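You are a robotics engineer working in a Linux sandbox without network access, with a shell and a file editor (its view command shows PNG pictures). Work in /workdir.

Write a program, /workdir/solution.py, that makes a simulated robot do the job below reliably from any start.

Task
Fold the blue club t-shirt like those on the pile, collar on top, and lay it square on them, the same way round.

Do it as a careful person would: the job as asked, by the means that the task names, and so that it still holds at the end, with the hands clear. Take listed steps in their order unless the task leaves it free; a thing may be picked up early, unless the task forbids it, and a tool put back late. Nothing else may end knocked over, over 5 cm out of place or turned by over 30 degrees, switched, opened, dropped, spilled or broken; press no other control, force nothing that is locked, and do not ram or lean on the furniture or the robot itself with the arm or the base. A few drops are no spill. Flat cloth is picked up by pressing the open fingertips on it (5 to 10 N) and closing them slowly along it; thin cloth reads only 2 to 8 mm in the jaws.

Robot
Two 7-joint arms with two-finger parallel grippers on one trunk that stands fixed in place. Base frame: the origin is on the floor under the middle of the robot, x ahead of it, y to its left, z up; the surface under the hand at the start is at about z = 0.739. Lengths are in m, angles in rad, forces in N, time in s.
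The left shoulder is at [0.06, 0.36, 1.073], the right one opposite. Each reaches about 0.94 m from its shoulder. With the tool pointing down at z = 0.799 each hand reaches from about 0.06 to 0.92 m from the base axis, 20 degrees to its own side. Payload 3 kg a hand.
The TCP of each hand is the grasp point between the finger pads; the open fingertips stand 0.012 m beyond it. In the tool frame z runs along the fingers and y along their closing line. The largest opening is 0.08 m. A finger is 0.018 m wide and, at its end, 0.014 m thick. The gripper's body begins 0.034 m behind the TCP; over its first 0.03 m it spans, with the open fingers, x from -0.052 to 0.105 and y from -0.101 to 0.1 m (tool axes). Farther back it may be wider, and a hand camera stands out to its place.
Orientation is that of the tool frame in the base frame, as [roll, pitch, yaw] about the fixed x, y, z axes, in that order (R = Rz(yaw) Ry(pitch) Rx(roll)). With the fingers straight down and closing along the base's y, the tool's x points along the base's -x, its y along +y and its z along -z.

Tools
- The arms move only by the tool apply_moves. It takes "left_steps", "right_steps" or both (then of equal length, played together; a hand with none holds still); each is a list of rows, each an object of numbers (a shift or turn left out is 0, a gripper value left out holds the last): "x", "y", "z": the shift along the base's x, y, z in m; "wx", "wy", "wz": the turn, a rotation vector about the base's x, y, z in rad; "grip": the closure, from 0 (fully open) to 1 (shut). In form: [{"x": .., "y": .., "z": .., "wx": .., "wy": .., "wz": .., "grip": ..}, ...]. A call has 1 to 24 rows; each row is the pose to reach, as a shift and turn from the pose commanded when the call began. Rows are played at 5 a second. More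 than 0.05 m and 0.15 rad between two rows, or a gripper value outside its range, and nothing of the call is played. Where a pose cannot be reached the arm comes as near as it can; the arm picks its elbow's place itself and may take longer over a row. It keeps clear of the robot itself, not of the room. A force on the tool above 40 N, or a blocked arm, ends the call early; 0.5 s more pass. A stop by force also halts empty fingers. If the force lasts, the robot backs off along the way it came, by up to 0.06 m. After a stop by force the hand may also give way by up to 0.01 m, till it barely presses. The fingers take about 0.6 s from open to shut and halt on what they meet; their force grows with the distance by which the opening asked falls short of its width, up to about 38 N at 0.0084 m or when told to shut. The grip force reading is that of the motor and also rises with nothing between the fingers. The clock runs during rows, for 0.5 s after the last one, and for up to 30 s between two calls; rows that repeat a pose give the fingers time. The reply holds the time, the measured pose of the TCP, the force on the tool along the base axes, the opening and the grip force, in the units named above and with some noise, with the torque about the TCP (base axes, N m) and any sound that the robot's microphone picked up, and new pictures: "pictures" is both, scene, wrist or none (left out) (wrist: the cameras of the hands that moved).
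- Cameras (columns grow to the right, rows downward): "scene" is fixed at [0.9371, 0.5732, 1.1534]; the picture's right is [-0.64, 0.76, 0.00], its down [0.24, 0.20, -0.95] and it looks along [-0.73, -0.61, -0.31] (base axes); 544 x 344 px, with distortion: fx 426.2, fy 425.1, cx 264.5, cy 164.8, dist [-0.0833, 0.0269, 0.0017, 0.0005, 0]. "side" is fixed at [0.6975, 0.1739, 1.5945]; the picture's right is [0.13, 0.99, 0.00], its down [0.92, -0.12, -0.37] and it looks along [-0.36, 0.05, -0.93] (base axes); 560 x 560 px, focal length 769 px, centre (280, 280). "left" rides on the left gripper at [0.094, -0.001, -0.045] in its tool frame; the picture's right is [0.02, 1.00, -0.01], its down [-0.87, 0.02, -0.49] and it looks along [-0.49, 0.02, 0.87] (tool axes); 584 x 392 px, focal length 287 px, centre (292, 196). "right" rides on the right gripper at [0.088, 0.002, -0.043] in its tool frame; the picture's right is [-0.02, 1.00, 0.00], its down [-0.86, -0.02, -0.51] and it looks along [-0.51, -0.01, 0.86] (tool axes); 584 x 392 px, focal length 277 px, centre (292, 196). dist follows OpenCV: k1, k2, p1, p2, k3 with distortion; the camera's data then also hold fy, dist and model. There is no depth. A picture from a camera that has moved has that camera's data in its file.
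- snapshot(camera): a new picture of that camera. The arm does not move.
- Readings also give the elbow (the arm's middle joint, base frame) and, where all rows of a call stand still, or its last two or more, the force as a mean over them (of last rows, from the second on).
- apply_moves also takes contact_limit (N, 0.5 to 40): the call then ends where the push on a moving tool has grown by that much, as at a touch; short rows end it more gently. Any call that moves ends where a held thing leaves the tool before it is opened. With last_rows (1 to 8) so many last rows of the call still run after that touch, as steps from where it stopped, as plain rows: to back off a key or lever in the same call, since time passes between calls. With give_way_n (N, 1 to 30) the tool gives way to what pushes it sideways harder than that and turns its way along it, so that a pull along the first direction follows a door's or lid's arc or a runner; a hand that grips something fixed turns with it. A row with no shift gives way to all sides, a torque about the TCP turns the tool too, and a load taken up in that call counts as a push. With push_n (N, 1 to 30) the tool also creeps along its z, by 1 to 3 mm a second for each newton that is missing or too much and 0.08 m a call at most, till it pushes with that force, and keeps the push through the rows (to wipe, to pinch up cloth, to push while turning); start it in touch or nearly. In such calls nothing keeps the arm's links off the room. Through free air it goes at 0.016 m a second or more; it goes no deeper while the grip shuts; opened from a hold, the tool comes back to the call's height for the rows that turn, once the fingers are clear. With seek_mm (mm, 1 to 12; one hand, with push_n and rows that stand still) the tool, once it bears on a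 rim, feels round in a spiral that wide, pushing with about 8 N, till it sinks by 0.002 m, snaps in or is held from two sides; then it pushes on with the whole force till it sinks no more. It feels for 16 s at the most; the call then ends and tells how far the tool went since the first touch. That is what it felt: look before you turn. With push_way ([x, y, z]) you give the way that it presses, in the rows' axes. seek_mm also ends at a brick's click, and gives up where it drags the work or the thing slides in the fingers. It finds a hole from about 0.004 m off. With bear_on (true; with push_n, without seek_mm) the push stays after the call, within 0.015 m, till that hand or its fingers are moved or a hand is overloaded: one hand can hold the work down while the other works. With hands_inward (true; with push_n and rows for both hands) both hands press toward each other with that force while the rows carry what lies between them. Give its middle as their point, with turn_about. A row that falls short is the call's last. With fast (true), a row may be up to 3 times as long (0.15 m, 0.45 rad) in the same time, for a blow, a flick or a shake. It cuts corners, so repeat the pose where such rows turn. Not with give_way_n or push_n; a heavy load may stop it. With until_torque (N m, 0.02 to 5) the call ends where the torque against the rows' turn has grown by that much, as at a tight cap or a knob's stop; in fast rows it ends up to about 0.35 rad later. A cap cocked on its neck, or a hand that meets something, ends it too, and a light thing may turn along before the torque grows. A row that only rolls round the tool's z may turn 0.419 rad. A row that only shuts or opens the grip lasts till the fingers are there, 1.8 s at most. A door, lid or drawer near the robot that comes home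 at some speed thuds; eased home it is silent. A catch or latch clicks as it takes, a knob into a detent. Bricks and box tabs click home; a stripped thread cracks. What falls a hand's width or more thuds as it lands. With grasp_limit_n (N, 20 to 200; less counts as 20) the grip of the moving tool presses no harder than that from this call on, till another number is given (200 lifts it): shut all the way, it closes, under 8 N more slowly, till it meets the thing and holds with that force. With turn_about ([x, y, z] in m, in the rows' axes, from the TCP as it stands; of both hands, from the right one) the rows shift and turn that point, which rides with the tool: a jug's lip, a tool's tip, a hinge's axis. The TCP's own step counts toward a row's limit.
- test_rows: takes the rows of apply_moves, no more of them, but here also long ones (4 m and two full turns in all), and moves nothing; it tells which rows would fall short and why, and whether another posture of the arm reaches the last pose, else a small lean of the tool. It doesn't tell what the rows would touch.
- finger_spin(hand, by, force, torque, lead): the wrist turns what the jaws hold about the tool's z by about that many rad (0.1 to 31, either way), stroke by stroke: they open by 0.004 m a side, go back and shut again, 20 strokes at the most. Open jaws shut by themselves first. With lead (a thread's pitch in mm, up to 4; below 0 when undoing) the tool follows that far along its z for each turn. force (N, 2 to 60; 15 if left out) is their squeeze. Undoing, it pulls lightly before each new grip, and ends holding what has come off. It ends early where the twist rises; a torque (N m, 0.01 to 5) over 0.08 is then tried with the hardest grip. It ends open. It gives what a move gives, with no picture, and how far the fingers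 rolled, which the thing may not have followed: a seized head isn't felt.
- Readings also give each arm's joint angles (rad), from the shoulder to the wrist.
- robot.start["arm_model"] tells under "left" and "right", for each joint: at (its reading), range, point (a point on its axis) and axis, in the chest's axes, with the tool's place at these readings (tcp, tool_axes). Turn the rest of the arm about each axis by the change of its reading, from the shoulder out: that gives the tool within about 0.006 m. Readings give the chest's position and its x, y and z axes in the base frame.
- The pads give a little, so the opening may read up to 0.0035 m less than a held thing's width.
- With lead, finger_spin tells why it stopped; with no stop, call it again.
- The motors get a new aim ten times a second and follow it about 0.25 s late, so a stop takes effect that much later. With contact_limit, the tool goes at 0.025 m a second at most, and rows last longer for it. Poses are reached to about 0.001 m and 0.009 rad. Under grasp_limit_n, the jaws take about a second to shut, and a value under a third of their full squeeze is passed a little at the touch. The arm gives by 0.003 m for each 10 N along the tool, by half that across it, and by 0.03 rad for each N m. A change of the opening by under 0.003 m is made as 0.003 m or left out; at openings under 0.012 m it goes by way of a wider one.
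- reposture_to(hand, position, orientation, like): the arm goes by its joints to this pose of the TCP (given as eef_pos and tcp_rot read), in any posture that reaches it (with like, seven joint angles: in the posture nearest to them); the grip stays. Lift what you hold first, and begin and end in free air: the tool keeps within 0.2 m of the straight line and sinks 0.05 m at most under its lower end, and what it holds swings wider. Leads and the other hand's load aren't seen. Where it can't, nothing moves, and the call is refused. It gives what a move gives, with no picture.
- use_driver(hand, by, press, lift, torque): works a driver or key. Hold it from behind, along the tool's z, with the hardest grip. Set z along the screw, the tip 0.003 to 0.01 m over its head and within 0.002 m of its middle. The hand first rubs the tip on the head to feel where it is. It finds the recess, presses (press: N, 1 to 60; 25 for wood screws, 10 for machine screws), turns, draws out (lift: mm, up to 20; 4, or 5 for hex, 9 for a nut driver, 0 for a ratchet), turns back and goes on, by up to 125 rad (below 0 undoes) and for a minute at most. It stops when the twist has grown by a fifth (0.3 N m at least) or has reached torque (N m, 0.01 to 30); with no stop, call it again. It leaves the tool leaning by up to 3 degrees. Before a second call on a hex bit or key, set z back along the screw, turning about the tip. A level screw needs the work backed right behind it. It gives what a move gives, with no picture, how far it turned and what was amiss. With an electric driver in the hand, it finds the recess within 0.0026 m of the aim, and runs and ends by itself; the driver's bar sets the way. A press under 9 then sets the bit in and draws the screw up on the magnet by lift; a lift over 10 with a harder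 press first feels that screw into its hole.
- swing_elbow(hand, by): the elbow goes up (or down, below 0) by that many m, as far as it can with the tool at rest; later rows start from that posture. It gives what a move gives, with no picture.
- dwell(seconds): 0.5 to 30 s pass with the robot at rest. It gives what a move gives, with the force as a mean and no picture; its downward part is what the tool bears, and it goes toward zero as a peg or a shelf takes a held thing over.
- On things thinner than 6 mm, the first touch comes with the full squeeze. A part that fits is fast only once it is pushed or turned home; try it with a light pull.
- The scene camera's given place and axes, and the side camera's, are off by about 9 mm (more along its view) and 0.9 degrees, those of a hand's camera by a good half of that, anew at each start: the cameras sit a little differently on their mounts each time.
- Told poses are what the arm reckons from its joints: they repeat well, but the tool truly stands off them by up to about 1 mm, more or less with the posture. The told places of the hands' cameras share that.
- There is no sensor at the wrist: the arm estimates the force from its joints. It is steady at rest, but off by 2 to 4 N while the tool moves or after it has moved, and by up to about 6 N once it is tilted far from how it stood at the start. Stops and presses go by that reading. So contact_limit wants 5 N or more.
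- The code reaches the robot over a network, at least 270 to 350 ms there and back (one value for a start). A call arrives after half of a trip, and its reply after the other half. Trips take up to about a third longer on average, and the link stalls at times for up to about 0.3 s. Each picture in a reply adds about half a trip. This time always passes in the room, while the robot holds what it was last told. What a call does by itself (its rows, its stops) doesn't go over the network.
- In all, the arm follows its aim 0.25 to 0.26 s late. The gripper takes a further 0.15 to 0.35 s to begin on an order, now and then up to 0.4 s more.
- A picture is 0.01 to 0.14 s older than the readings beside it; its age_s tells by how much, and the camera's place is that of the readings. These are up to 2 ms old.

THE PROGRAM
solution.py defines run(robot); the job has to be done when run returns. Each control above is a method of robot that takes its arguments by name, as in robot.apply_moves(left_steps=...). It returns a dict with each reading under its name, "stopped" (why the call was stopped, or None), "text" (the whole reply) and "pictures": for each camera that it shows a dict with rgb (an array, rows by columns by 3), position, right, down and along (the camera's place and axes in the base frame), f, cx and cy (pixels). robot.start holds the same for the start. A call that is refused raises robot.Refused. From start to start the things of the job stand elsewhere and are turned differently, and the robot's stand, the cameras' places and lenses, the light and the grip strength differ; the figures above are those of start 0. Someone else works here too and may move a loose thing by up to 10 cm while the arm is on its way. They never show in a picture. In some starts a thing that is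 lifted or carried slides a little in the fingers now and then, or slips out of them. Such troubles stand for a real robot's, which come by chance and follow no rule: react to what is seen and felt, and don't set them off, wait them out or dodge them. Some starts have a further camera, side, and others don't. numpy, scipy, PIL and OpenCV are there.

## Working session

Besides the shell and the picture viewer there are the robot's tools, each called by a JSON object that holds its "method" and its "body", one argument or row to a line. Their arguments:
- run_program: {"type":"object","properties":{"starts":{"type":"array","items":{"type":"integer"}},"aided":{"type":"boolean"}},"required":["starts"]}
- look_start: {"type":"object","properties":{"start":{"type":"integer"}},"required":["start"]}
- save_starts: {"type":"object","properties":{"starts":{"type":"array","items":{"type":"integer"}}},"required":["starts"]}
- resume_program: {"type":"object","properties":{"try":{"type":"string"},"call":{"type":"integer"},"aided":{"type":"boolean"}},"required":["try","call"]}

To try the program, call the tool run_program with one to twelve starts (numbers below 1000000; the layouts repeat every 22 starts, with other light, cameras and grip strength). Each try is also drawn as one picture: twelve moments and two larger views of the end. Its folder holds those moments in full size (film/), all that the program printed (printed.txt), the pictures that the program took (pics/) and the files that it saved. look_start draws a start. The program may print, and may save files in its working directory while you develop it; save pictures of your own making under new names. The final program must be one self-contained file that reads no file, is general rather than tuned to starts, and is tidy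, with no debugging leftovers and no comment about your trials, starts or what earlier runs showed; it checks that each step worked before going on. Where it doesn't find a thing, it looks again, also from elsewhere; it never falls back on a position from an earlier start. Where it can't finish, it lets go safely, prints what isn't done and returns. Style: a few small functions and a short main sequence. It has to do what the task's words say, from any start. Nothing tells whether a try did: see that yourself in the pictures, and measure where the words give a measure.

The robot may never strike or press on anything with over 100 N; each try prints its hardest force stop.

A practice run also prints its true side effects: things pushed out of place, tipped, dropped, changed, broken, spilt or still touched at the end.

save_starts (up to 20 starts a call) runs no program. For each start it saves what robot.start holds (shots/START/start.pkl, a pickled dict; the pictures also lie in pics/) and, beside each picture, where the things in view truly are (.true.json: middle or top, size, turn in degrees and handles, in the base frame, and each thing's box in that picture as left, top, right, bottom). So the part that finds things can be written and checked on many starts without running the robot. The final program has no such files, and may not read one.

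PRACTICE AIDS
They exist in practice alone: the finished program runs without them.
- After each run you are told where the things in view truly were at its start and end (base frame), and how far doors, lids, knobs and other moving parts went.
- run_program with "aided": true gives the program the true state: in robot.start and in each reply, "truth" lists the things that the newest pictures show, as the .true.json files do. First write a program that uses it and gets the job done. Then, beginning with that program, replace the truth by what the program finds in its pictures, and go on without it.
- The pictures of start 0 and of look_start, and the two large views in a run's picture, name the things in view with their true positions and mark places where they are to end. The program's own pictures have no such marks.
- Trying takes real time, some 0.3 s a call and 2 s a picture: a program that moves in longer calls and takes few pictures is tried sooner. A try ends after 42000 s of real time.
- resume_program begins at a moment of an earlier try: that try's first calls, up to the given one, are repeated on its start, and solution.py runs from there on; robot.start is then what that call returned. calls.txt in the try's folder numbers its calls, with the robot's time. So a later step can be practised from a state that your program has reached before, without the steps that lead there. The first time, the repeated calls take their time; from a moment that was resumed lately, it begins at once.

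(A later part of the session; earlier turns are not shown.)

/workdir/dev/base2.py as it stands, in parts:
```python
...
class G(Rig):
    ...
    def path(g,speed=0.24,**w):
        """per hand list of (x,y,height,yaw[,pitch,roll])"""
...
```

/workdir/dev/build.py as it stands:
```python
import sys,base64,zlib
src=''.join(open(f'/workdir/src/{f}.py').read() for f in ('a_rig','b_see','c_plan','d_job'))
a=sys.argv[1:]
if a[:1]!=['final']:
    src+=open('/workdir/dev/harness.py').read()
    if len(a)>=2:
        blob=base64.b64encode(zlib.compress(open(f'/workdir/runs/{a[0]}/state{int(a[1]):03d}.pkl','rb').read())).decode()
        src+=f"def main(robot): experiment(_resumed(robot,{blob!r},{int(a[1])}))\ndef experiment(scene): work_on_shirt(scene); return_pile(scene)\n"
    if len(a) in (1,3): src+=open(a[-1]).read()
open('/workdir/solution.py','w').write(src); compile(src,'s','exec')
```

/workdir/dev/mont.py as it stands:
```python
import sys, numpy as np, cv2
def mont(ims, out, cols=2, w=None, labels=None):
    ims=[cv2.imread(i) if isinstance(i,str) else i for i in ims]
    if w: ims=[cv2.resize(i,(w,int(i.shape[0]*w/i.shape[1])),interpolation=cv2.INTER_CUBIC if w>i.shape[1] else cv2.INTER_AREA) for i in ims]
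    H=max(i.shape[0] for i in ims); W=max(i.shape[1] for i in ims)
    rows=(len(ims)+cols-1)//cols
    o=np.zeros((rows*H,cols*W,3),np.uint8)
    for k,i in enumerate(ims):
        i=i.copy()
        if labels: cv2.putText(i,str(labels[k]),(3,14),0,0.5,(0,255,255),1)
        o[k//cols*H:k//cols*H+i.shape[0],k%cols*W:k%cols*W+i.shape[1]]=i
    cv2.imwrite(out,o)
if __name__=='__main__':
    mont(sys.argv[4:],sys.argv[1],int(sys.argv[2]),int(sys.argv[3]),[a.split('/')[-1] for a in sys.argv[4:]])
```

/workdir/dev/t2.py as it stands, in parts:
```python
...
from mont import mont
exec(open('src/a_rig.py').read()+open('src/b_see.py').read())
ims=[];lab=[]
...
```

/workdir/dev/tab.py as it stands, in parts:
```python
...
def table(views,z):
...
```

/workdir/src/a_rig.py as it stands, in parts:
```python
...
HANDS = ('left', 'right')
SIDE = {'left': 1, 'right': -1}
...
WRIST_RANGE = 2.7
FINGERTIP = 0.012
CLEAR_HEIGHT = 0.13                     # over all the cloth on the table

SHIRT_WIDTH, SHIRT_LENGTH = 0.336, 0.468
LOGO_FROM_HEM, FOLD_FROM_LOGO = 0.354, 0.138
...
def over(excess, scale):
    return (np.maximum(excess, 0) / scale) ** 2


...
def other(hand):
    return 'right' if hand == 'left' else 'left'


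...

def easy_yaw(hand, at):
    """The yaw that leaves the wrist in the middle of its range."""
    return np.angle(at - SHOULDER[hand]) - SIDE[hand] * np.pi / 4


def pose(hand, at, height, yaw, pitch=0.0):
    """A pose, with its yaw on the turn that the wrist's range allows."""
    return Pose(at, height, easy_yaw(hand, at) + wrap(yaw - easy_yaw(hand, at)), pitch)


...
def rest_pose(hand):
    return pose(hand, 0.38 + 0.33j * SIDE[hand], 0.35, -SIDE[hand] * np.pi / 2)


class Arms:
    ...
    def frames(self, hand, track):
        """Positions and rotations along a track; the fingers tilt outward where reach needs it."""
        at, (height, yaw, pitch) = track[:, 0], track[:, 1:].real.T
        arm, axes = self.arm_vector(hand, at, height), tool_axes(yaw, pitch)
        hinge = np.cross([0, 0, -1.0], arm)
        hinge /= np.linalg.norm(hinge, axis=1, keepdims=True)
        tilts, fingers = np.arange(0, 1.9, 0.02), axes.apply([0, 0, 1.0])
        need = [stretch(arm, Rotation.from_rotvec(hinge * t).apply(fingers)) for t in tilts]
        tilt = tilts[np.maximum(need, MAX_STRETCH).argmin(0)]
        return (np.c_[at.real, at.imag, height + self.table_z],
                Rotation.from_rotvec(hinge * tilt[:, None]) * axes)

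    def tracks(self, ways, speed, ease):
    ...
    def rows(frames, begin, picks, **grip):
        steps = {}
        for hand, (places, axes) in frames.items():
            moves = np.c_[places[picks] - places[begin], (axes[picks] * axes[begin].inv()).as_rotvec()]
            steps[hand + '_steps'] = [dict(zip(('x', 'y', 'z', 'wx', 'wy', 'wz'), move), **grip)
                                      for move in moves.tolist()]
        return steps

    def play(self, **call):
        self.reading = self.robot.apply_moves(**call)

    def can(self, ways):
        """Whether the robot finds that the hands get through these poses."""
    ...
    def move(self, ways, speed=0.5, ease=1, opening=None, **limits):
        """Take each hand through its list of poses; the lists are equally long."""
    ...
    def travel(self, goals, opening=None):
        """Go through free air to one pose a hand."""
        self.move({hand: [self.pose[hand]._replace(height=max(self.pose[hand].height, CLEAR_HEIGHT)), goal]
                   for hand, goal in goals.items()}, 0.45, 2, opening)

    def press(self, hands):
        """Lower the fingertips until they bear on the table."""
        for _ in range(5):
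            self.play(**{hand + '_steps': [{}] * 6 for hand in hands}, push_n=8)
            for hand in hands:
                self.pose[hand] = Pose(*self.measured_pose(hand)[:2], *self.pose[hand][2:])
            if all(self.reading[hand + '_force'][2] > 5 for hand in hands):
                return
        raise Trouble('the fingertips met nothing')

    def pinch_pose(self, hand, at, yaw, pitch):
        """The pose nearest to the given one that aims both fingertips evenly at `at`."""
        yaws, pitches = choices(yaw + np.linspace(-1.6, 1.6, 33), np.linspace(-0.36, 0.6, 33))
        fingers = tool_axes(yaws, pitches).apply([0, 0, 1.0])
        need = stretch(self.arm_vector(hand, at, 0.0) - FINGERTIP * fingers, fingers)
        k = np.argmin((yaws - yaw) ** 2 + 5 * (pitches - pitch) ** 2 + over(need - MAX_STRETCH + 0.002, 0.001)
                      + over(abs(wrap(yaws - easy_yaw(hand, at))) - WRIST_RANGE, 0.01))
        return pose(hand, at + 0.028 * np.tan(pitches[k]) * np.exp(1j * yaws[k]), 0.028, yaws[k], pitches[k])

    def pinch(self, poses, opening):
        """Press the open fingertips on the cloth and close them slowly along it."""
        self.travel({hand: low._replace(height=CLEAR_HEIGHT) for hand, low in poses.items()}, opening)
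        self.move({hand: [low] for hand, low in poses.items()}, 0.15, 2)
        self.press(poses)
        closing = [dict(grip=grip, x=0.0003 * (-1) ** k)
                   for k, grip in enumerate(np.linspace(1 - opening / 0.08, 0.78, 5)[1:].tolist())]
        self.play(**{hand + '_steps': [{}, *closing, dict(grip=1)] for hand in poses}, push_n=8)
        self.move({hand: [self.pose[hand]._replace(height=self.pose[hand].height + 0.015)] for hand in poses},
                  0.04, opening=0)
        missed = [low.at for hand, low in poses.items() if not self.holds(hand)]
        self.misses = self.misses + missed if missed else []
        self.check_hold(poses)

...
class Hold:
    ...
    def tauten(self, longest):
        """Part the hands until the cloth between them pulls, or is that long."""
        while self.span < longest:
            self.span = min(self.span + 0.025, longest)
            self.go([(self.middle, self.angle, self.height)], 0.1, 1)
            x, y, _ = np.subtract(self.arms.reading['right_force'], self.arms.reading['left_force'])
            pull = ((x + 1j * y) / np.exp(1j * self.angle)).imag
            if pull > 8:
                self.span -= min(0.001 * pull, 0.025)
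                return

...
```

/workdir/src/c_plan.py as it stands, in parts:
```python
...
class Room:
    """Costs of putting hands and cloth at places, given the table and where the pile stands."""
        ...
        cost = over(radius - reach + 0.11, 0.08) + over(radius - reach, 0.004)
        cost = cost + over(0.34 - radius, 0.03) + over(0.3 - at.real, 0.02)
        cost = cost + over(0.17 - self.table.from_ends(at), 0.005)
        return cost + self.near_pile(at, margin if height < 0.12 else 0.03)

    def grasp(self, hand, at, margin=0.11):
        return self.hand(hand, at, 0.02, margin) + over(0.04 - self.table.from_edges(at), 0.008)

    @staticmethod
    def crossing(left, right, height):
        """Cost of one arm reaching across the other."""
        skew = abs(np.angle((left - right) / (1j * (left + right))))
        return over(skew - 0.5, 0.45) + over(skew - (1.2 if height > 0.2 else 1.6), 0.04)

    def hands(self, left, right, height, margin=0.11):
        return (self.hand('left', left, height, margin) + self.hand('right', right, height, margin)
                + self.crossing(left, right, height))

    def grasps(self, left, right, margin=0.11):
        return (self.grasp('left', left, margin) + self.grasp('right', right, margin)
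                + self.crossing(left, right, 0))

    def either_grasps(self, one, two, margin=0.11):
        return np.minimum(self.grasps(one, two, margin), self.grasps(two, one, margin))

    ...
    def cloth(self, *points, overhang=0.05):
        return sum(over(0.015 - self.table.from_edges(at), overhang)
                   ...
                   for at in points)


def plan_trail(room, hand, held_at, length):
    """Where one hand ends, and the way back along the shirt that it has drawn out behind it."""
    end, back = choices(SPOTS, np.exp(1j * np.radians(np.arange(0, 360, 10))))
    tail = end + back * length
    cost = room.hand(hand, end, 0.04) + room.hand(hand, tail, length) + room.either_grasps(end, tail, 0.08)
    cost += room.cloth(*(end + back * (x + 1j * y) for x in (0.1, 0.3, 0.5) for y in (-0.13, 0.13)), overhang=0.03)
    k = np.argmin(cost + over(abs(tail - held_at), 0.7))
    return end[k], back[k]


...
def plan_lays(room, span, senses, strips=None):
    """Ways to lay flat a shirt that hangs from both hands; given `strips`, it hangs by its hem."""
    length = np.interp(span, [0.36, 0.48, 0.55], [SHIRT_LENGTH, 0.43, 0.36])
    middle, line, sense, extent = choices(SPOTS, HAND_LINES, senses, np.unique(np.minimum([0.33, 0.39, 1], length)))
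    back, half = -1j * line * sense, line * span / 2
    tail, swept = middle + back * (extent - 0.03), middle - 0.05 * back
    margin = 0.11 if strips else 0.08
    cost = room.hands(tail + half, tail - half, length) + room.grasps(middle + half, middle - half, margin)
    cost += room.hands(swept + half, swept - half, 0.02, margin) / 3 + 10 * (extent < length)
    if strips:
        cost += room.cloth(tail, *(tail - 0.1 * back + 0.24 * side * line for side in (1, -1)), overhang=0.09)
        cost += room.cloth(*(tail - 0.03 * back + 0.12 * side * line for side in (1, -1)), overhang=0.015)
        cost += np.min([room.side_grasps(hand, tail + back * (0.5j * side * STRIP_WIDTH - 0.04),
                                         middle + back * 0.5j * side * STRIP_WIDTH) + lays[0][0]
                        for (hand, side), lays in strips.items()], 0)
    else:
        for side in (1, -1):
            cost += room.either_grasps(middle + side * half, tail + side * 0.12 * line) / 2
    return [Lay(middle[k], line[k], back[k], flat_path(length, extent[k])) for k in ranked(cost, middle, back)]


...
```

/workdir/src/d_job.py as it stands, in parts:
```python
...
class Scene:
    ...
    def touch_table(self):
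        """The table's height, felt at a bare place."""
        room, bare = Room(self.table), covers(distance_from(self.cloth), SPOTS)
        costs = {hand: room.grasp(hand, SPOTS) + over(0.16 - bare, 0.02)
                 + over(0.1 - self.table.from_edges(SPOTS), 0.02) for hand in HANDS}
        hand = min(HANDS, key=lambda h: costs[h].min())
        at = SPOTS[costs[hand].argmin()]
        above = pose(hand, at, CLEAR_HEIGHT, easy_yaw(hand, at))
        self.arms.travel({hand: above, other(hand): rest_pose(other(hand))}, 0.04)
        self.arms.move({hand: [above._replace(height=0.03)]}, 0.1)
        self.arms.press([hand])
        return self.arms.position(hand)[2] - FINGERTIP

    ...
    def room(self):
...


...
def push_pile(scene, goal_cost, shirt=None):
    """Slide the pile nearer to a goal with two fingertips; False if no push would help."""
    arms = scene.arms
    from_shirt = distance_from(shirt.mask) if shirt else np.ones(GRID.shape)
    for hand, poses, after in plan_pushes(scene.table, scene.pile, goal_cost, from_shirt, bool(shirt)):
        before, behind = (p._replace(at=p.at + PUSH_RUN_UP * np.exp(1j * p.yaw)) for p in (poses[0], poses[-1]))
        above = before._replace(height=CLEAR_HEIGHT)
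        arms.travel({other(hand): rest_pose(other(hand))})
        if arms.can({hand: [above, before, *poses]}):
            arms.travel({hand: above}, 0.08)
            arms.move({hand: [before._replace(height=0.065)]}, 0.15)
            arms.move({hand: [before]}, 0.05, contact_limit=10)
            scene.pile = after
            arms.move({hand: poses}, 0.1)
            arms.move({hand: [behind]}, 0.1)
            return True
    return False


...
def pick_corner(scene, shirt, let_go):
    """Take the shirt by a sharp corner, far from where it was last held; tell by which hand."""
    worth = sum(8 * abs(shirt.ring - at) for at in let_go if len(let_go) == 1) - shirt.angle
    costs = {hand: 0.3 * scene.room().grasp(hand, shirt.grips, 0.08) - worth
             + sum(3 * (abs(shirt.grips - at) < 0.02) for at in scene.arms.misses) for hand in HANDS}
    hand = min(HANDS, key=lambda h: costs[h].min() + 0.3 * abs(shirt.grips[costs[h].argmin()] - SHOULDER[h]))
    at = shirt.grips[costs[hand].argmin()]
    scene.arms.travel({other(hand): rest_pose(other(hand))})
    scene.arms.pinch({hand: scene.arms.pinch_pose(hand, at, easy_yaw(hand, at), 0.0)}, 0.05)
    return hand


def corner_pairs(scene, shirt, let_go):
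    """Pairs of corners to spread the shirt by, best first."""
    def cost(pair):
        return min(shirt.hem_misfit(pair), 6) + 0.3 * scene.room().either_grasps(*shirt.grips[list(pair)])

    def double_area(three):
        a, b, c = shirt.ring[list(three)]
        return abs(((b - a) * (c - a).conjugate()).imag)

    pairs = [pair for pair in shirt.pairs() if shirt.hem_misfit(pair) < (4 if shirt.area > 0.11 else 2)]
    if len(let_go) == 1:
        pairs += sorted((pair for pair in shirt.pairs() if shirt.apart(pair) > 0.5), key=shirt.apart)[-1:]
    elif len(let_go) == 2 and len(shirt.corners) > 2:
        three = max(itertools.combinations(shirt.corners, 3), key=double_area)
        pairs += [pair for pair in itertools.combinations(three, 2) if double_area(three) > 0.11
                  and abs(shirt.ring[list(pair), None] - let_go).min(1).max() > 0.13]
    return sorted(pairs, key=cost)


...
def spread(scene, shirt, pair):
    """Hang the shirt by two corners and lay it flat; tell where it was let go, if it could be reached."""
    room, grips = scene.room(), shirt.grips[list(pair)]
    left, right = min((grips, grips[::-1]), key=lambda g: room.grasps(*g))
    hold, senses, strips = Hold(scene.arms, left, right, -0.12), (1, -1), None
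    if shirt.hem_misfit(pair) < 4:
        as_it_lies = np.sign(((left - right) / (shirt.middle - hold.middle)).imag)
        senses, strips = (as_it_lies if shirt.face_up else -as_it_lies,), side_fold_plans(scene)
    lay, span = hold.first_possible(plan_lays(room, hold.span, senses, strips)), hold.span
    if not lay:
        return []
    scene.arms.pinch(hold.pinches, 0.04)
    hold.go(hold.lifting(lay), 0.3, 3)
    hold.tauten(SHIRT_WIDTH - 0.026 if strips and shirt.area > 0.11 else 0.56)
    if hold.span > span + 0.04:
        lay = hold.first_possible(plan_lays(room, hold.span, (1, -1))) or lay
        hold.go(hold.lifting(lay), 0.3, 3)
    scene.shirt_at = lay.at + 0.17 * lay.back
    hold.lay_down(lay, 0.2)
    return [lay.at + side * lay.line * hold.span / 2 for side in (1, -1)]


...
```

```bash
cd /workdir && python3 - <<'F'
a=open('src/a_rig.py').read()
a=a.replace('''        return (np.c_[at.real, at.imag, height + self.table_z],
                Rotation.from_rotvec(hinge * tilt[:, None]) * axes)
''','''        axes = Rotation.from_rotvec(hinge * tilt[:, None]) * axes
        lowest = (axes.as_matrix()[:, 2] @ GRIPPER_HULL.T).min(1)
        return np.c_[at.real, at.imag, np.maximum(height, -lowest) + self.table_z], axes
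''')
a=a.replace("FINGERTIP = 0.012\n","""FINGERTIP = 0.012
GRIPPER_HULL = np.array([(x, side * y, z) for side in (1, -1) for x, y, z in (
    (0.009, 0.029, 0.012), (-0.009, 0.029, 0.012), (0.04, 0.1, -0.026), (-0.045, 0.1, -0.026), (0.105, 0.03, -0.026))])
""")
a=a.replace('''            moves = np.c_[places[picks] - places[begin], (axes[picks] * axes[begin].inv()).as_rotvec()]
''','''            moves = np.c_[places[picks] - places[begin], unwrapped(axes[picks] * axes[begin].inv())]
''')
a=a.replace('''def easy_yaw(''','''def unwrapped(turns):
    """Rotation vectors that go on smoothly past half a turn."""
    vectors = turns.as_rotvec()
    for before, vector in zip(vectors, vectors[1:]):
        if np.linalg.norm(vector - before) > np.pi:
            vector *= 1 - 2 * np.pi / np.linalg.norm(vector)
    return vectors


def easy_yaw(''')
a=a.replace('''        """Go through free air to one pose a hand."""
        self.move({hand: [self.pose[hand]._replace(height=max(self.pose[hand].height, CLEAR_HEIGHT)), goal]
                   for hand, goal in goals.items()}, 0.45, 2, opening)

    def press(self, hands):
        """Lower the fingertips until they bear on the table."""
        for _ in range(5):
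            self.play(**{hand + '_steps': [{}] * 6 for hand in hands}, push_n=8)
''','''        """Go through free air to one pose a hand."""
        try:
            self.move({hand: [self.clear(hand), goal] for hand, goal in goals.items()}, 0.45, 2, opening)
        except Trouble:
            self.part_arms()
            self.move({hand: [goal] for hand, goal in goals.items()}, 0.2, 2, opening)

    def clear(self, hand):
        return self.pose[hand]._replace(height=max(self.pose[hand].height, CLEAR_HEIGHT))

    def part_arms(self):
        """Take each arm back to its own side, beginning with the one that is farther across."""
        for hand in sorted(HANDS, key=lambda h: SIDE[h] * self.pose[h].at.imag):
            rest = rest_pose(hand)
            try:
                self.move({hand: [self.clear(hand)._replace(at=rest.at), rest]}, 0.2, 2)
            except Trouble:
                places, axes = self.frames(hand, np.array([rest]))
                self.reading = self.robot.reposture_to(
                    hand=hand, position=places[0].tolist(), orientation=axes[0].as_euler('xyz').tolist(),
                    like=list(self.robot.start[hand + '_joint angles']))
                self.pose[hand] = rest

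    def press(self, hands, rows):
        """Lower the fingertips until they bear on the table."""
        for _ in range(5):
            self.play(**{hand + '_steps': [{}] * rows for hand in hands}, push_n=8)
''')
a=a.replace("self.press(poses)","self.press(poses, 8)").replace("at + 0.028 * np.tan(pitches[k]) * np.exp(1j * yaws[k]), 0.028,","at + 0.025 * np.tan(pitches[k]) * np.exp(1j * yaws[k]), 0.025,")
a=a.replace("self.span -= min(0.001 * pull, 0.025)","self.span = 0.95 * self.span - min(0.001 * pull, 0.025)")
open('src/a_rig.py','w').write(a)

c=open('src/c_plan.py').read()
c=c.replace('''    @staticmethod
    def crossing(''','''    @staticmethod
    def near_idle(hand, at):
        """Cost of a hand that works alone coming near the one at rest."""
        return over(0.42 - abs(at - rest_pose(other(hand)).at), 0.03)

    @staticmethod
    def crossing(''')
c=c.replace("    k = np.argmin(cost + over(abs(tail - held_at), 0.7))","    cost += room.near_idle(hand, end) + room.near_idle(hand, tail)\n    k = np.argmin(cost + over(abs(tail - held_at), 0.7))")
c=c.replace('''    tail, swept = middle + back * (extent - 0.03), middle - 0.05 * back
    margin = 0.11 if strips else 0.08
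    cost = room.hands(tail + half, tail - half, length) + room.grasps(middle + half, middle - half, margin)
    cost += room.hands(swept + half, swept - half, 0.02, margin) / 3 + 10 * (extent < length)
    if strips:
        cost += room.cloth(tail, *(tail - 0.1 * back + 0.24 * side * line for side in (1, -1)), overhang=0.09)
        cost += room.cloth(*(tail - 0.03 * back + 0.12 * side * line for side in (1, -1)), overhang=0.015)
''','''    tail, swept, pleated = middle + back * (extent - 0.03), middle - 0.035 * back, extent < length
    cost = room.hands(tail + half, tail - half, length) + 10 * pleated
    cost += room.grasps(middle + half, middle - half, 0.12 if strips else 0.09)
    cost += room.cloth(swept + half, swept - half, overhang=0.015)
    if strips:
        cost += room.cloth(tail, *(tail - 0.1 * back + 0.24 * side * line for side in (1, -1)), overhang=0.09)
        shoulders = tail + np.where(pleated, 0.015, -0.03) * back
        cost += room.cloth(shoulders + 0.1 * line, shoulders, shoulders - 0.1 * line, overhang=0.012)
''').replace("[0.33, 0.39, 1]","[0.31, 0.37, 1]")
open('src/c_plan.py','w').write(c)

d=open('src/d_job.py').read()
d=d.replace("self.arms.press([hand])","self.arms.press([hand], 20)")
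d=d.replace("scene.room().grasp(hand, shirt.grips, 0.08) - worth","scene.room().grasp(hand, shirt.grips, 0.08) + Room.near_idle(hand, shirt.grips) - worth")
d=d.replace("if strips and shirt.area > 0.11 else 0.56","if strips and shirt.area > 0.095 else 0.55").replace("(4 if shirt.area > 0.11 else 2)","(4 if shirt.area > 0.095 else 2)")
d=d.replace("+ 0.3 * scene.room().either_grasps(*shirt.grips[list(pair)])","+ 0.1 * scene.room().either_grasps(*shirt.grips[list(pair)])")
d=d.replace('''        arms.travel({other(hand): rest_pose(other(hand))})
        if arms.can({hand: [above, before, *poses]}):
            arms.travel({hand: above}, 0.08)
''','''        way, rest = [above, before, *poses], rest_pose(other(hand))
        if arms.can({hand: way, other(hand): [rest] * len(way)}):
            arms.travel({hand: above, other(hand): rest}, 0.08)
''')
open('src/d_job.py','w').write(d)
F
python3 dev/t3.py | cut -c1-200 | grep -E "^(3|6|10|11|19|20) "; python3 dev/build.py; python3 dev/mock.py | head -30 | tail -12
```

```text
3 [3.5, 3.0, 4.8, 4.6] | lay+1 E0.47 A10 pinch 5.7 strip 3.5 pushes 1 awk 0.2 back 1 0.0 | lay-1 E0.47 A-20 pinch 2.8 strip 3.5 pushes 1 awk 0.2 back 1 0.0 0.5
6 [6.9, 7.3, 15.8, 14.7] | lay+1 E0.31 A10 pinch 5.8 strip 6.9 pushes 1 awk 2.3 back 1 0.0 | lay-1 E0.31 A-20 pinch 3.4 strip 6.9 pushes 1 awk 2.3 back 1 0.0 0.5
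10 [5.5, 5.1, 8.5, 7.5] | lay+1 E0.47 A10 pinch 5.7 strip 5.5 pushes 1 awk 0.5 back 1 0.0 | lay-1 E0.47 A-29 pinch 1.1 strip 5.5 pushes 1 awk 0.5 back 1 0.0 0.5
11 [8.6, 9.0, 17.6, 16.4] | lay+1 E0.31 A5 pinch 6.7 strip 8.6 pushes 1 awk 2.2 back 1 0.1 | lay-1 E0.31 A-14 pinch 4.7 strip 8.6 pushes 1 awk 2.2 back 1 0.1 0.5
19 [9.0, 9.5, 17.8, 16.9] | lay+1 E0.31 A5 pinch 6.7 strip 9.0 pushes 1 awk 3.0 back 1 0.0 | lay-1 E0.31 A-14 pinch 4.7 strip 9.0 pushes 1 awk 3.0 back 1 0.0 0.5
20 [4.3, 3.9, 5.6, 5.3] | lay+1 E0.47 A-14 pinch 4.0 strip 5.3 pushes 1 awk 3.7 back 1 0.0 | lay-1 E0.47 A-20 pinch 3.4 strip 3.9 pushes 1 awk 1.6 back 1 0.0 0.5
 60   115s    2w > draw_out
 63   126s    2w   = [(0.420,0.425)]
 67   131s    2w SHIRT (0.582,0.163) area 0.159 up True hem 1.792 long 0.534 open P[(0.428,0.331) -45] strip None []
 67   131s    2w > fold_sides
 68   131s    3w   lay Lay[(0.499,0.027) line 50 back 50 [-0.035 0.385]] span 0.396
 73   142s    3w   pinch {l:[(0.381,0.244) 0.025 -0.816 0.000] r:[(0.652,-0.044) 0.025 2.326 0.000]} {l:[3.000 0.000] r:[3.000 0.000]} [0.012 0.012]
 75   147s    3w   taut 0.397 {l:[3.000 0.000] r:[3.000 0.000]}
 78   157s    3w   = True
 80   160s    3w SHIRT (0.557,0.036) area 0.086 up True hem 19.922 long 0.484 open None strip [P[(0.560,0.049) -91] 0.189] []
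 80   160s    3w > halve_onto_pile
 82   163s    3w PILE P[(0.531,-0.449) -27] true [] z 0.738
 82   163s    3w > push_pile
```

{"method": "run_program", "body": {
  "starts": [13,0,3,11,21,9,1,5,14,20,6,10],
  "aided": true
}}

```text
start 13: the program ran to its end; ended at 326 s after 129 calls; force stops 0; side effects: club tee is still touched; picture: runs/020_start13/film.png
truly, at the start (base frame, m): blue club t-shirt middle [0.581, -0.019, 0.767], its own corners (two of the hem, then the upper outer ends) [[0.501, -0.023, 0.739], [0.579, -0.049, 0.742], [0.596, -0.104, 0.738], [0.501, 0.049, 0.738]], the middle of its top edge [0.683, -0.011, 0.746], 18% lying open; folded club t-shirt middle [0.533, -0.449, 0.768], turned -116.0 degrees; folded club t-shirt middle [0.539, -0.456, 0.747], turned -119.0 degrees
truly, at the end (base frame, m): blue club t-shirt middle [0.668, 0.143, 0.972], its own corners (two of the hem, then the upper outer ends) [[0.565, -0.023, 0.851], [0.57, -0.077, 1.048], [0.758, 0.226, 0.959], [0.673, 0.247, 0.767]], the middle of its top edge [0.771, 0.319, 1.017], 17% lying open

start 0: the program ran to its end; ended at 403 s after 163 calls; force stops 1, the hardest at 60 N; side effects: club pile was pushed out of place; picture: runs/020_start0/film.png
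truly, at the start (base frame, m): blue club t-shirt middle [0.573, 0.074, 0.769], its own corners (two of the hem, then the upper outer ends) [[0.498, 0.045, 0.741], [0.581, 0.044, 0.744], [0.613, -0.003, 0.74], [0.476, 0.114, 0.74]], the middle of its top edge [0.668, 0.111, 0.748], 18% lying open; folded club t-shirt middle [0.701, -0.213, 0.77], turned -92.0 degrees; folded club t-shirt middle [0.711, -0.225, 0.749], turned -94.0 degrees
truly, at the end (base frame, m): blue club t-shirt middle [0.49, 0.242, 0.751], its own corners (two of the hem, then the upper outer ends) [[0.381, 0.502, 0.776], [0.546, 0.316, 0.741], [0.555, 0.016, 0.743], [0.559, 0.203, 0.765]], the middle of its top edge [0.553, 0.106, 0.76], 39% lying open; folded club t-shirt middle [0.608, -0.375, 0.77], turned -118.0 degrees; folded club t-shirt middle [0.611, -0.375, 0.749], turned -120.0 degrees

start 3: the program ran to its end; ended at 250 s after 98 calls; force stops 0; side effects: none; picture: runs/020_start3/film.png
truly, at the start (base frame, m): blue club t-shirt middle [0.656, -0.022, 0.766], its own corners (two of the hem, then the upper outer ends) [[0.59, 0.024, 0.737], [0.635, -0.045, 0.74], [0.614, -0.098, 0.737], [0.635, 0.08, 0.737]], the middle of its top edge [0.74, -0.08, 0.745], 18% lying open; folded club t-shirt middle [0.563, -0.418, 0.767], turned -85.0 degrees; folded club t-shirt middle [0.577, -0.421, 0.746], turned -88.0 degrees
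truly, at the end (base frame, m): blue club t-shirt middle [0.549, -0.425, 0.794], its own corners (two of the hem, then the upper outer ends) [[0.655, -0.37, 0.783], [0.609, -0.504, 0.784], [0.619, -0.491, 0.794], [0.593, -0.38, 0.796]], the middle of its top edge [0.666, -0.441, 0.779], 29% lying open; folded club t-shirt middle [0.555, -0.419, 0.767], turned -89.0 degrees; folded club t-shirt middle [0.564, -0.424, 0.746], turned -91.0 degrees

start 11: the program ran to its end; ended at 143 s after 61 calls; force stops 0; side effects: club pile was pushed out of place; club tee is still touched; picture: runs/020_start11/film.png
truly, at the start (base frame, m): blue club t-shirt middle [0.856, -0.018, 0.772], its own corners (two of the hem, then the upper outer ends) [[0.793, 0.031, 0.744], [0.834, -0.04, 0.747], [0.811, -0.092, 0.743], [0.841, 0.086, 0.743]], the middle of its top edge [0.937, -0.08, 0.752], 18% lying open; folded club t-shirt middle [0.676, -0.295, 0.773], turned -80.0 degrees; folded club t-shirt middle [0.688, -0.298, 0.753], turned -82.0 degrees
truly, at the end (base frame, m): blue club t-shirt middle [0.813, -0.022, 0.751], its own corners (two of the hem, then the upper outer ends) [[0.902, -0.315, 0.761], [0.782, -0.084, 0.744], [0.905, 0.25, 0.757], [0.604, -0.142, 0.753]], the middle of its top edge [0.689, 0.12, 0.744], 62% lying open; folded club t-shirt middle [0.708, -0.437, 0.753], turned -84.0 degrees; folded club t-shirt middle [0.693, -0.441, 0.773], turned -84.0 degrees

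start 21: the program ran to its end; ended at 410 s after 167 calls; force stops 0; side effects: club pile was pushed out of place; picture: runs/020_start21/film.png
truly, at the start (base frame, m): blue club t-shirt middle [0.823, -0.007, 0.762], its own corners (two of the hem, then the upper outer ends) [[0.902, -0.022, 0.734], [0.832, 0.022, 0.737], [0.829, 0.079, 0.733], [0.884, -0.092, 0.733]], the middle of its top edge [0.722, 0.011, 0.741], 18% lying open; folded club t-shirt middle [0.714, 0.4, 0.763], turned 113.0 degrees; folded club t-shirt middle [0.701, 0.396, 0.742], turned 110.0 degrees
truly, at the end (base frame, m): blue club t-shirt middle [0.713, 0.132, 0.786], its own corners (two of the hem, then the upper outer ends) [[0.623, 0.052, 0.785], [0.652, 0.236, 0.767], [0.613, 0.219, 0.774], [0.672, 0.135, 0.782]], the middle of its top edge [0.594, 0.137, 0.775], 32% lying open; folded club t-shirt middle [0.709, 0.121, 0.763], turned 83.0 degrees; folded club t-shirt middle [0.7, 0.125, 0.742], turned 81.0 degrees

start 9: the program ran to its end; ended at 430 s after 182 calls; force stops 2, the hardest at 72 N; side effects: none; picture: runs/020_start9/film.png
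truly, at the start (base frame, m): blue club t-shirt middle [0.497, 0.12, 0.763], its own corners (two of the hem, then the upper outer ends) [[0.436, 0.172, 0.735], [0.475, 0.099, 0.738], [0.45, 0.048, 0.734], [0.485, 0.224, 0.734]], the middle of its top edge [0.576, 0.055, 0.742], 18% lying open; folded club t-shirt middle [0.615, -0.188, 0.764], turned -101.0 degrees; folded club t-shirt middle [0.623, -0.204, 0.743], turned -104.0 degrees
truly, at the end (base frame, m): blue club t-shirt middle [0.514, 0.134, 0.763], its own corners (two of the hem, then the upper outer ends) [[0.493, 0.206, 0.736], [0.58, 0.043, 0.737], [0.538, 0.121, 0.734], [0.515, 0.113, 0.746]], the middle of its top edge [0.53, 0.192, 0.736], 19% lying open; folded club t-shirt middle [0.606, -0.162, 0.764], turned -78.0 degrees; folded club t-shirt middle [0.613, -0.155, 0.743], turned -80.0 degrees

start 1: the program ran to its end; ended at 31 s after 14 calls; force stops 0; side effects: none; picture: runs/020_start1/film.png
truly, at the start (base frame, m): blue club t-shirt middle [0.552, -0.111, 0.766], its own corners (two of the hem, then the upper outer ends) [[0.493, -0.056, 0.738], [0.528, -0.131, 0.741], [0.501, -0.181, 0.737], [0.545, -0.006, 0.737]], the middle of its top edge [0.627, -0.179, 0.746], 18% lying open; folded club t-shirt middle [0.468, -0.538, 0.767], turned -86.0 degrees; folded club t-shirt middle [0.482, -0.539, 0.747], turned -88.0 degrees
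truly, at the end (base frame, m): blue club t-shirt middle [0.552, -0.111, 0.766], its own corners (two of the hem, then the upper outer ends) [[0.493, -0.056, 0.738], [0.528, -0.131, 0.741], [0.501, -0.181, 0.737], [0.545, -0.006, 0.737]], the middle of its top edge [0.627, -0.179, 0.746], 18% lying open; folded club t-shirt middle [0.468, -0.538, 0.767], turned -86.0 degrees; folded club t-shirt middle [0.482, -0.539, 0.747], turned -88.0 degrees

start 5: the program ran to its end; ended at 323 s after 131 calls; force stops 0; side effects: club tee is still touched; picture: runs/020_start5/film.png
truly, at the start (base frame, m): blue club t-shirt middle [0.829, 0.027, 0.77], its own corners (two of the hem, then the upper outer ends) [[0.901, -0.009, 0.741], [0.845, 0.053, 0.744], [0.857, 0.108, 0.741], [0.865, -0.072, 0.741]], the middle of its top edge [0.737, 0.07, 0.749], 18% lying open; folded club t-shirt middle [0.854, 0.348, 0.771], turned 94.0 degrees; folded club t-shirt middle [0.841, 0.352, 0.75], turned 92.0 degrees
truly, at the end (base frame, m): blue club t-shirt middle [0.354, 0.098, 1.027], its own corners (two of the hem, then the upper outer ends) [[0.435, 0.268, 1.253], [0.291, -0.042, 1.268], [0.235, -0.049, 0.898], [0.403, 0.273, 0.882]], the middle of its top edge [0.34, 0.091, 0.806], 11% lying open

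start 14: the program ran to its end; ended at 422 s after 171 calls; force stops 2, the hardest at 45 N; side effects: none; picture: runs/020_start14/film.png
truly, at the start (base frame, m): blue club t-shirt middle [0.551, 0.092, 0.76], its own corners (two of the hem, then the upper outer ends) [[0.473, 0.112, 0.732], [0.54, 0.063, 0.735], [0.539, 0.006, 0.731], [0.496, 0.181, 0.731]], the middle of its top edge [0.65, 0.067, 0.74], 18% lying open; folded club t-shirt middle [0.623, -0.19, 0.761], turned -42.0 degrees; folded club t-shirt middle [0.635, -0.188, 0.741], turned -45.0 degrees
truly, at the end (base frame, m): blue club t-shirt middle [0.662, -0.167, 0.784], its own corners (two of the hem, then the upper outer ends) [[0.722, -0.069, 0.778], [0.774, -0.192, 0.777], [0.746, -0.131, 0.779], [0.711, -0.158, 0.777]], the middle of its top edge [0.766, -0.092, 0.766], 31% lying open; folded club t-shirt middle [0.666, -0.167, 0.761], turned -61.0 degrees; folded club t-shirt middle [0.677, -0.156, 0.741], turned -61.0 degrees

start 20: the program ran to its end; ended at 283 s after 107 calls; force stops 0; side effects: club tee is still touched; picture: runs/020_start20/film.png
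truly, at the start (base frame, m): blue club t-shirt middle [0.642, -0.082, 0.77], its own corners (two of the hem, then the upper outer ends) [[0.586, -0.024, 0.742], [0.618, -0.101, 0.745], [0.588, -0.149, 0.741], [0.64, 0.023, 0.741]], the middle of its top edge [0.715, -0.153, 0.749], 18% lying open; folded club t-shirt middle [0.424, -0.463, 0.771], turned -112.0 degrees; folded club t-shirt middle [0.428, -0.48, 0.75], turned -115.0 degrees
truly, at the end (base frame, m): blue club t-shirt middle [0.583, 0.004, 0.746], its own corners (two of the hem, then the upper outer ends) [[0.839, 0.088, 0.755], [0.715, -0.231, 0.754], [0.38, -0.142, 0.746], [0.53, 0.258, 0.762]], the middle of its top edge [0.378, 0.086, 0.742], 84% lying open; folded club t-shirt middle [0.424, -0.463, 0.771], turned -112.0 degrees; folded club t-shirt middle [0.428, -0.48, 0.75], turned -115.0 degrees

start 6: the program ran to its end; ended at 352 s after 135 calls; force stops 0; side effects: club tee is still touched; picture: runs/020_start6/film.png
truly, at the start (base frame, m): blue club t-shirt middle [0.717, -0.053, 0.766], its own corners (two of the hem, then the upper outer ends) [[0.651, -0.007, 0.738], [0.696, -0.076, 0.741], [0.675, -0.129, 0.737], [0.697, 0.05, 0.737]], the middle of its top edge [0.801, -0.112, 0.745], 18% lying open; folded club t-shirt middle [0.68, -0.377, 0.767], turned -79.0 degrees; folded club t-shirt middle [0.692, -0.383, 0.746], turned -82.0 degrees
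truly, at the end (base frame, m): blue club t-shirt middle [0.779, -0.087, 0.746], its own corners (two of the hem, then the upper outer ends) [[0.718, -0.014, 0.743], [0.881, 0.207, 0.755], [0.574, 0.027, 0.737], [0.892, -0.354, 0.742]], the middle of its top edge [0.657, -0.232, 0.743], 64% lying open; folded club t-shirt middle [0.692, -0.383, 0.746], turned -82.0 degrees; folded club t-shirt middle [0.68, -0.377, 0.767], turned -79.0 degrees

start 10: the program ran to its end; ended at 311 s after 121 calls; force stops 0; side effects: club tee is still touched; picture: runs/020_start10/film.png
truly, at the start (base frame, m): blue club t-shirt middle [0.679, 0.089, 0.773], its own corners (two of the hem, then the upper outer ends) [[0.608, 0.127, 0.744], [0.661, 0.064, 0.747], [0.647, 0.009, 0.744], [0.647, 0.189, 0.744]], the middle of its top edge [0.769, 0.041, 0.752], 18% lying open; folded club t-shirt middle [0.757, -0.456, 0.774], turned -55.0 degrees; folded club t-shirt middle [0.77, -0.456, 0.753], turned -58.0 degrees
truly, at the end (base frame, m): blue club t-shirt middle [0.622, 0.162, 0.749], its own corners (two of the hem, then the upper outer ends) [[0.713, -0.098, 0.748], [0.885, 0.194, 0.758], [0.605, 0.403, 0.754], [0.402, 0.028, 0.751]], the middle of its top edge [0.45, 0.276, 0.744], 83% lying open; folded club t-shirt middle [0.757, -0.456, 0.774], turned -55.0 degrees; folded club t-shirt middle [0.77, -0.456, 0.753], turned -58.0 degrees
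```

```bash
cd /workdir; cat > dev/brief.sh <<'F'
for d in "$@"; do echo "=== $d $(tail -1 $d/log.txt | cut -c1-20) looks $(grep -c SHIRT $d/log.txt)"; grep -E "stopped:|short:|Trying|Not done|Error|REFUSED|None span" $d/log.txt | sed -E 's/\(the readings.*//; s/out of reach, approached as far as the arm can//; s/; another posture.*//; s/ +[0-9]+s +[0-9]+w +/ /; s/: row [0-9, ]+\(/ (/' | cut -c1-170; done
F
sh dev/brief.sh runs/020*; python3 dev/looks.py 4 400 0.2 $(for s in 3 21 14; do ls runs/020_start$s/look*pile.pkl | tail -3; done) $(ls runs/020_start9/look*pile.pkl | tail -3)
```

```text
=== runs/020_start0 164   403s 2485w END looks 10
 70 stopped: stopped in row 6 (right hand): the force on the tool passed its limit at 60 N 
127 short: apply_moves left hand  (row 13: the arm would meet the other arm; short by 0.021 m and 0.0 rad)
127 Trying again: an arm fell short
    if _time.time()-_T0>WALL and name=='snapshot': raise RuntimeError('wall limit')
RuntimeError: wall limit
=== runs/020_start1  14    31s   20w END looks 0
 10 short: apply_moves left hand  (row 9: the arm would meet the other arm; short by 0.015 m and 0.017 rad)
 13 short: apply_moves left hand  (row 16: the arm would meet the other arm; short by 0.009 m and 0.0 rad)
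 13 Not done: an arm fell short
=== runs/020_start10 121   310s 2253w END looks 8
121 REFUSED apply_moves row 12 steps farther than a row can; nothing moved
=== runs/020_start11  61   143s  850w END looks 3
 61 REFUSED apply_moves row 8 steps farther than a row can; nothing moved
=== runs/020_start13 130   326s 2417w END looks 9
    if _time.time()-_T0>WALL and name=='snapshot': raise RuntimeError('wall limit')
RuntimeError: wall limit
=== runs/020_start14 172   422s 2430w END looks 11
 14 stopped: stopped in row 6 (left hand): the force on the tool passed its limit at 40 N 
 77 stopped: stopped in row 6 (left hand): the force on the tool passed its limit at 45 N 
130 short: apply_moves left hand  (row 1: the arm would meet the robot's body; short by 0.02 m and 0.0 rad)
131 short: apply_moves left hand  (row 1: the arm would meet the robot's body; short by 0.017 m and 0.0 rad)
    if _time.time()-_T0>WALL and name=='snapshot': raise RuntimeError('wall limit')
RuntimeError: wall limit
=== runs/020_start20 107   282s 2005w END looks 7
107 REFUSED apply_moves row 15 steps farther than a row can; nothing moved
=== runs/020_start21 168   410s 2535w END looks 10
    if _time.time()-_T0>WALL and name=='snapshot': raise RuntimeError('wall limit')
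RuntimeError: wall limit
=== runs/020_start3  98   250s 1627w END looks 6
=== runs/020_start5 132   323s 2495w END looks 10
    if _time.time()-_T0>WALL and name=='snapshot': raise RuntimeError('wall limit')
RuntimeError: wall limit
=== runs/020_start6 135   351s 2423w END looks 9
131 short: test_rows left hand would fall short (row 12: joint 2 at its end (1 is at the shoulder); short by 0.015 m and 0.209 rad
131 short: test_rows right hand would fall short (row 13: joint 2 at its end (1 is at the shoulder); short by 0.019 m and 0.384 rad
135 REFUSED apply_moves row 15 steps farther than a row can; nothing moved
=== runs/020_start9 182   430s 2415w END looks 10
 78 stopped: stopped in row 3 (right hand): the force on the tool passed its limit at 72 N 
 79 Trying again: a hand has no cloth in it
104 short: apply_moves left hand  (row 2: joint 6, 7 at its end (1 is at the shoulder); short by 0.022 m and 0.052 rad)
105 short: apply_moves left hand  (row 1: joint 6, 7 at its end (1 is at the shoulder); short by 0.011 m and 0.0 rad)
114 stopped: stopped in row 3 (right hand): the force on the tool passed its limit at 60 N 
174 short: apply_moves left hand  (row 9: joint 5, 6 at its end (1 is at the shoulder); short by 0.024 m and 0.052 rad)
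174 Trying again: an arm fell short
177 short: apply_moves left hand  (row 1: joint 5, 6 at its end (1 is at the shoulder); short by 0.004 m and 0.052 rad)
177 Not done: an arm fell short
178 short: apply_moves left hand  (row 2: joint 5, 6 at its end (1 is at the shoulder); short by 0.027 m and 0.122 rad)
179 short: apply_moves left hand  (row 7: joint 5, 6 at its end (1 is at the shoulder); short by 0.014 m and 0.122 rad)
```

View /workdir/v/m.png

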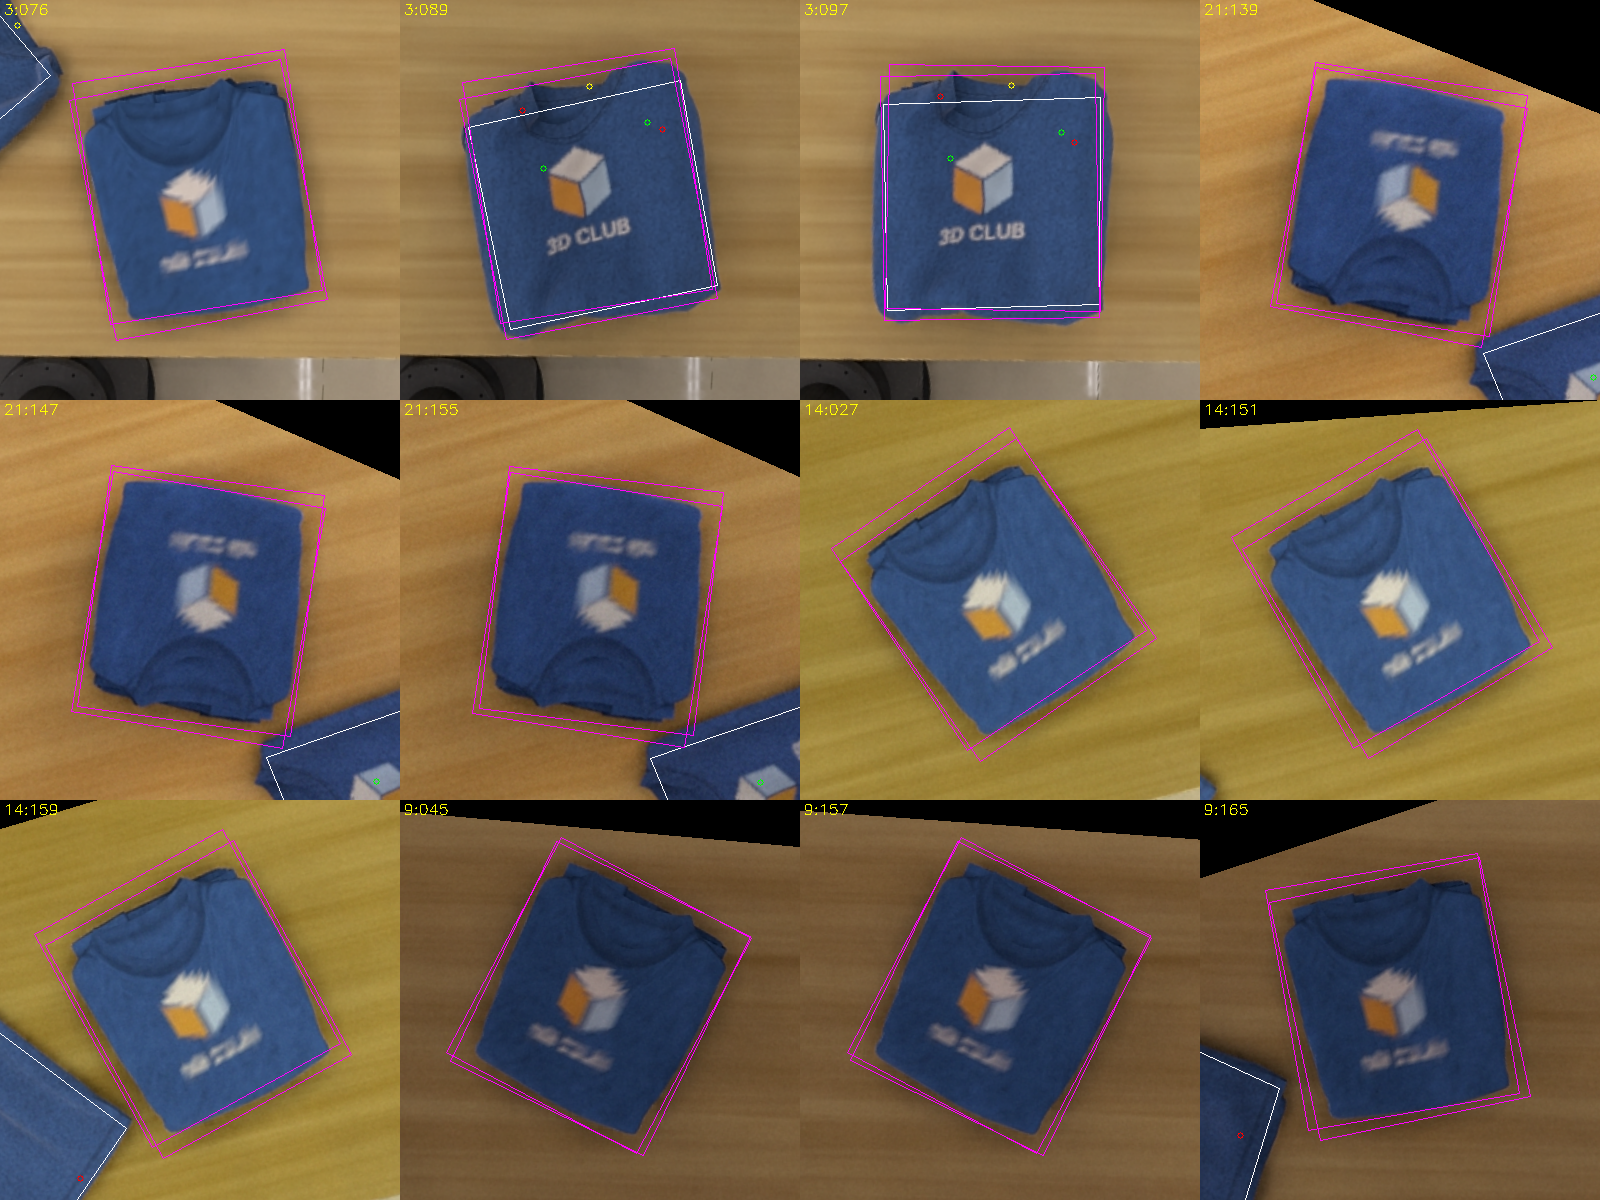

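```bash
cd /workdir && cat > dev/ends.py <<'F'
import sys,cv2
sys.path.insert(0,'dev')
from mont import mont
mont([cv2.imread(d+'/film.png')[600:] for d in sys.argv[3:]],'v/e.png',int(sys.argv[1]),int(sys.argv[2]),[d[5:] for d in sys.argv[3:]])
F
python3 dev/ends.py 1 1280 runs/020_start{3,14,21}; python3 dev/looks.py 10 160 0.34 $(for s in 13 0 21 9 5 14 20 6 10 11 3; do ls runs/020_start$s/look*shirt.pkl; done)
```

```text
(no output)
```

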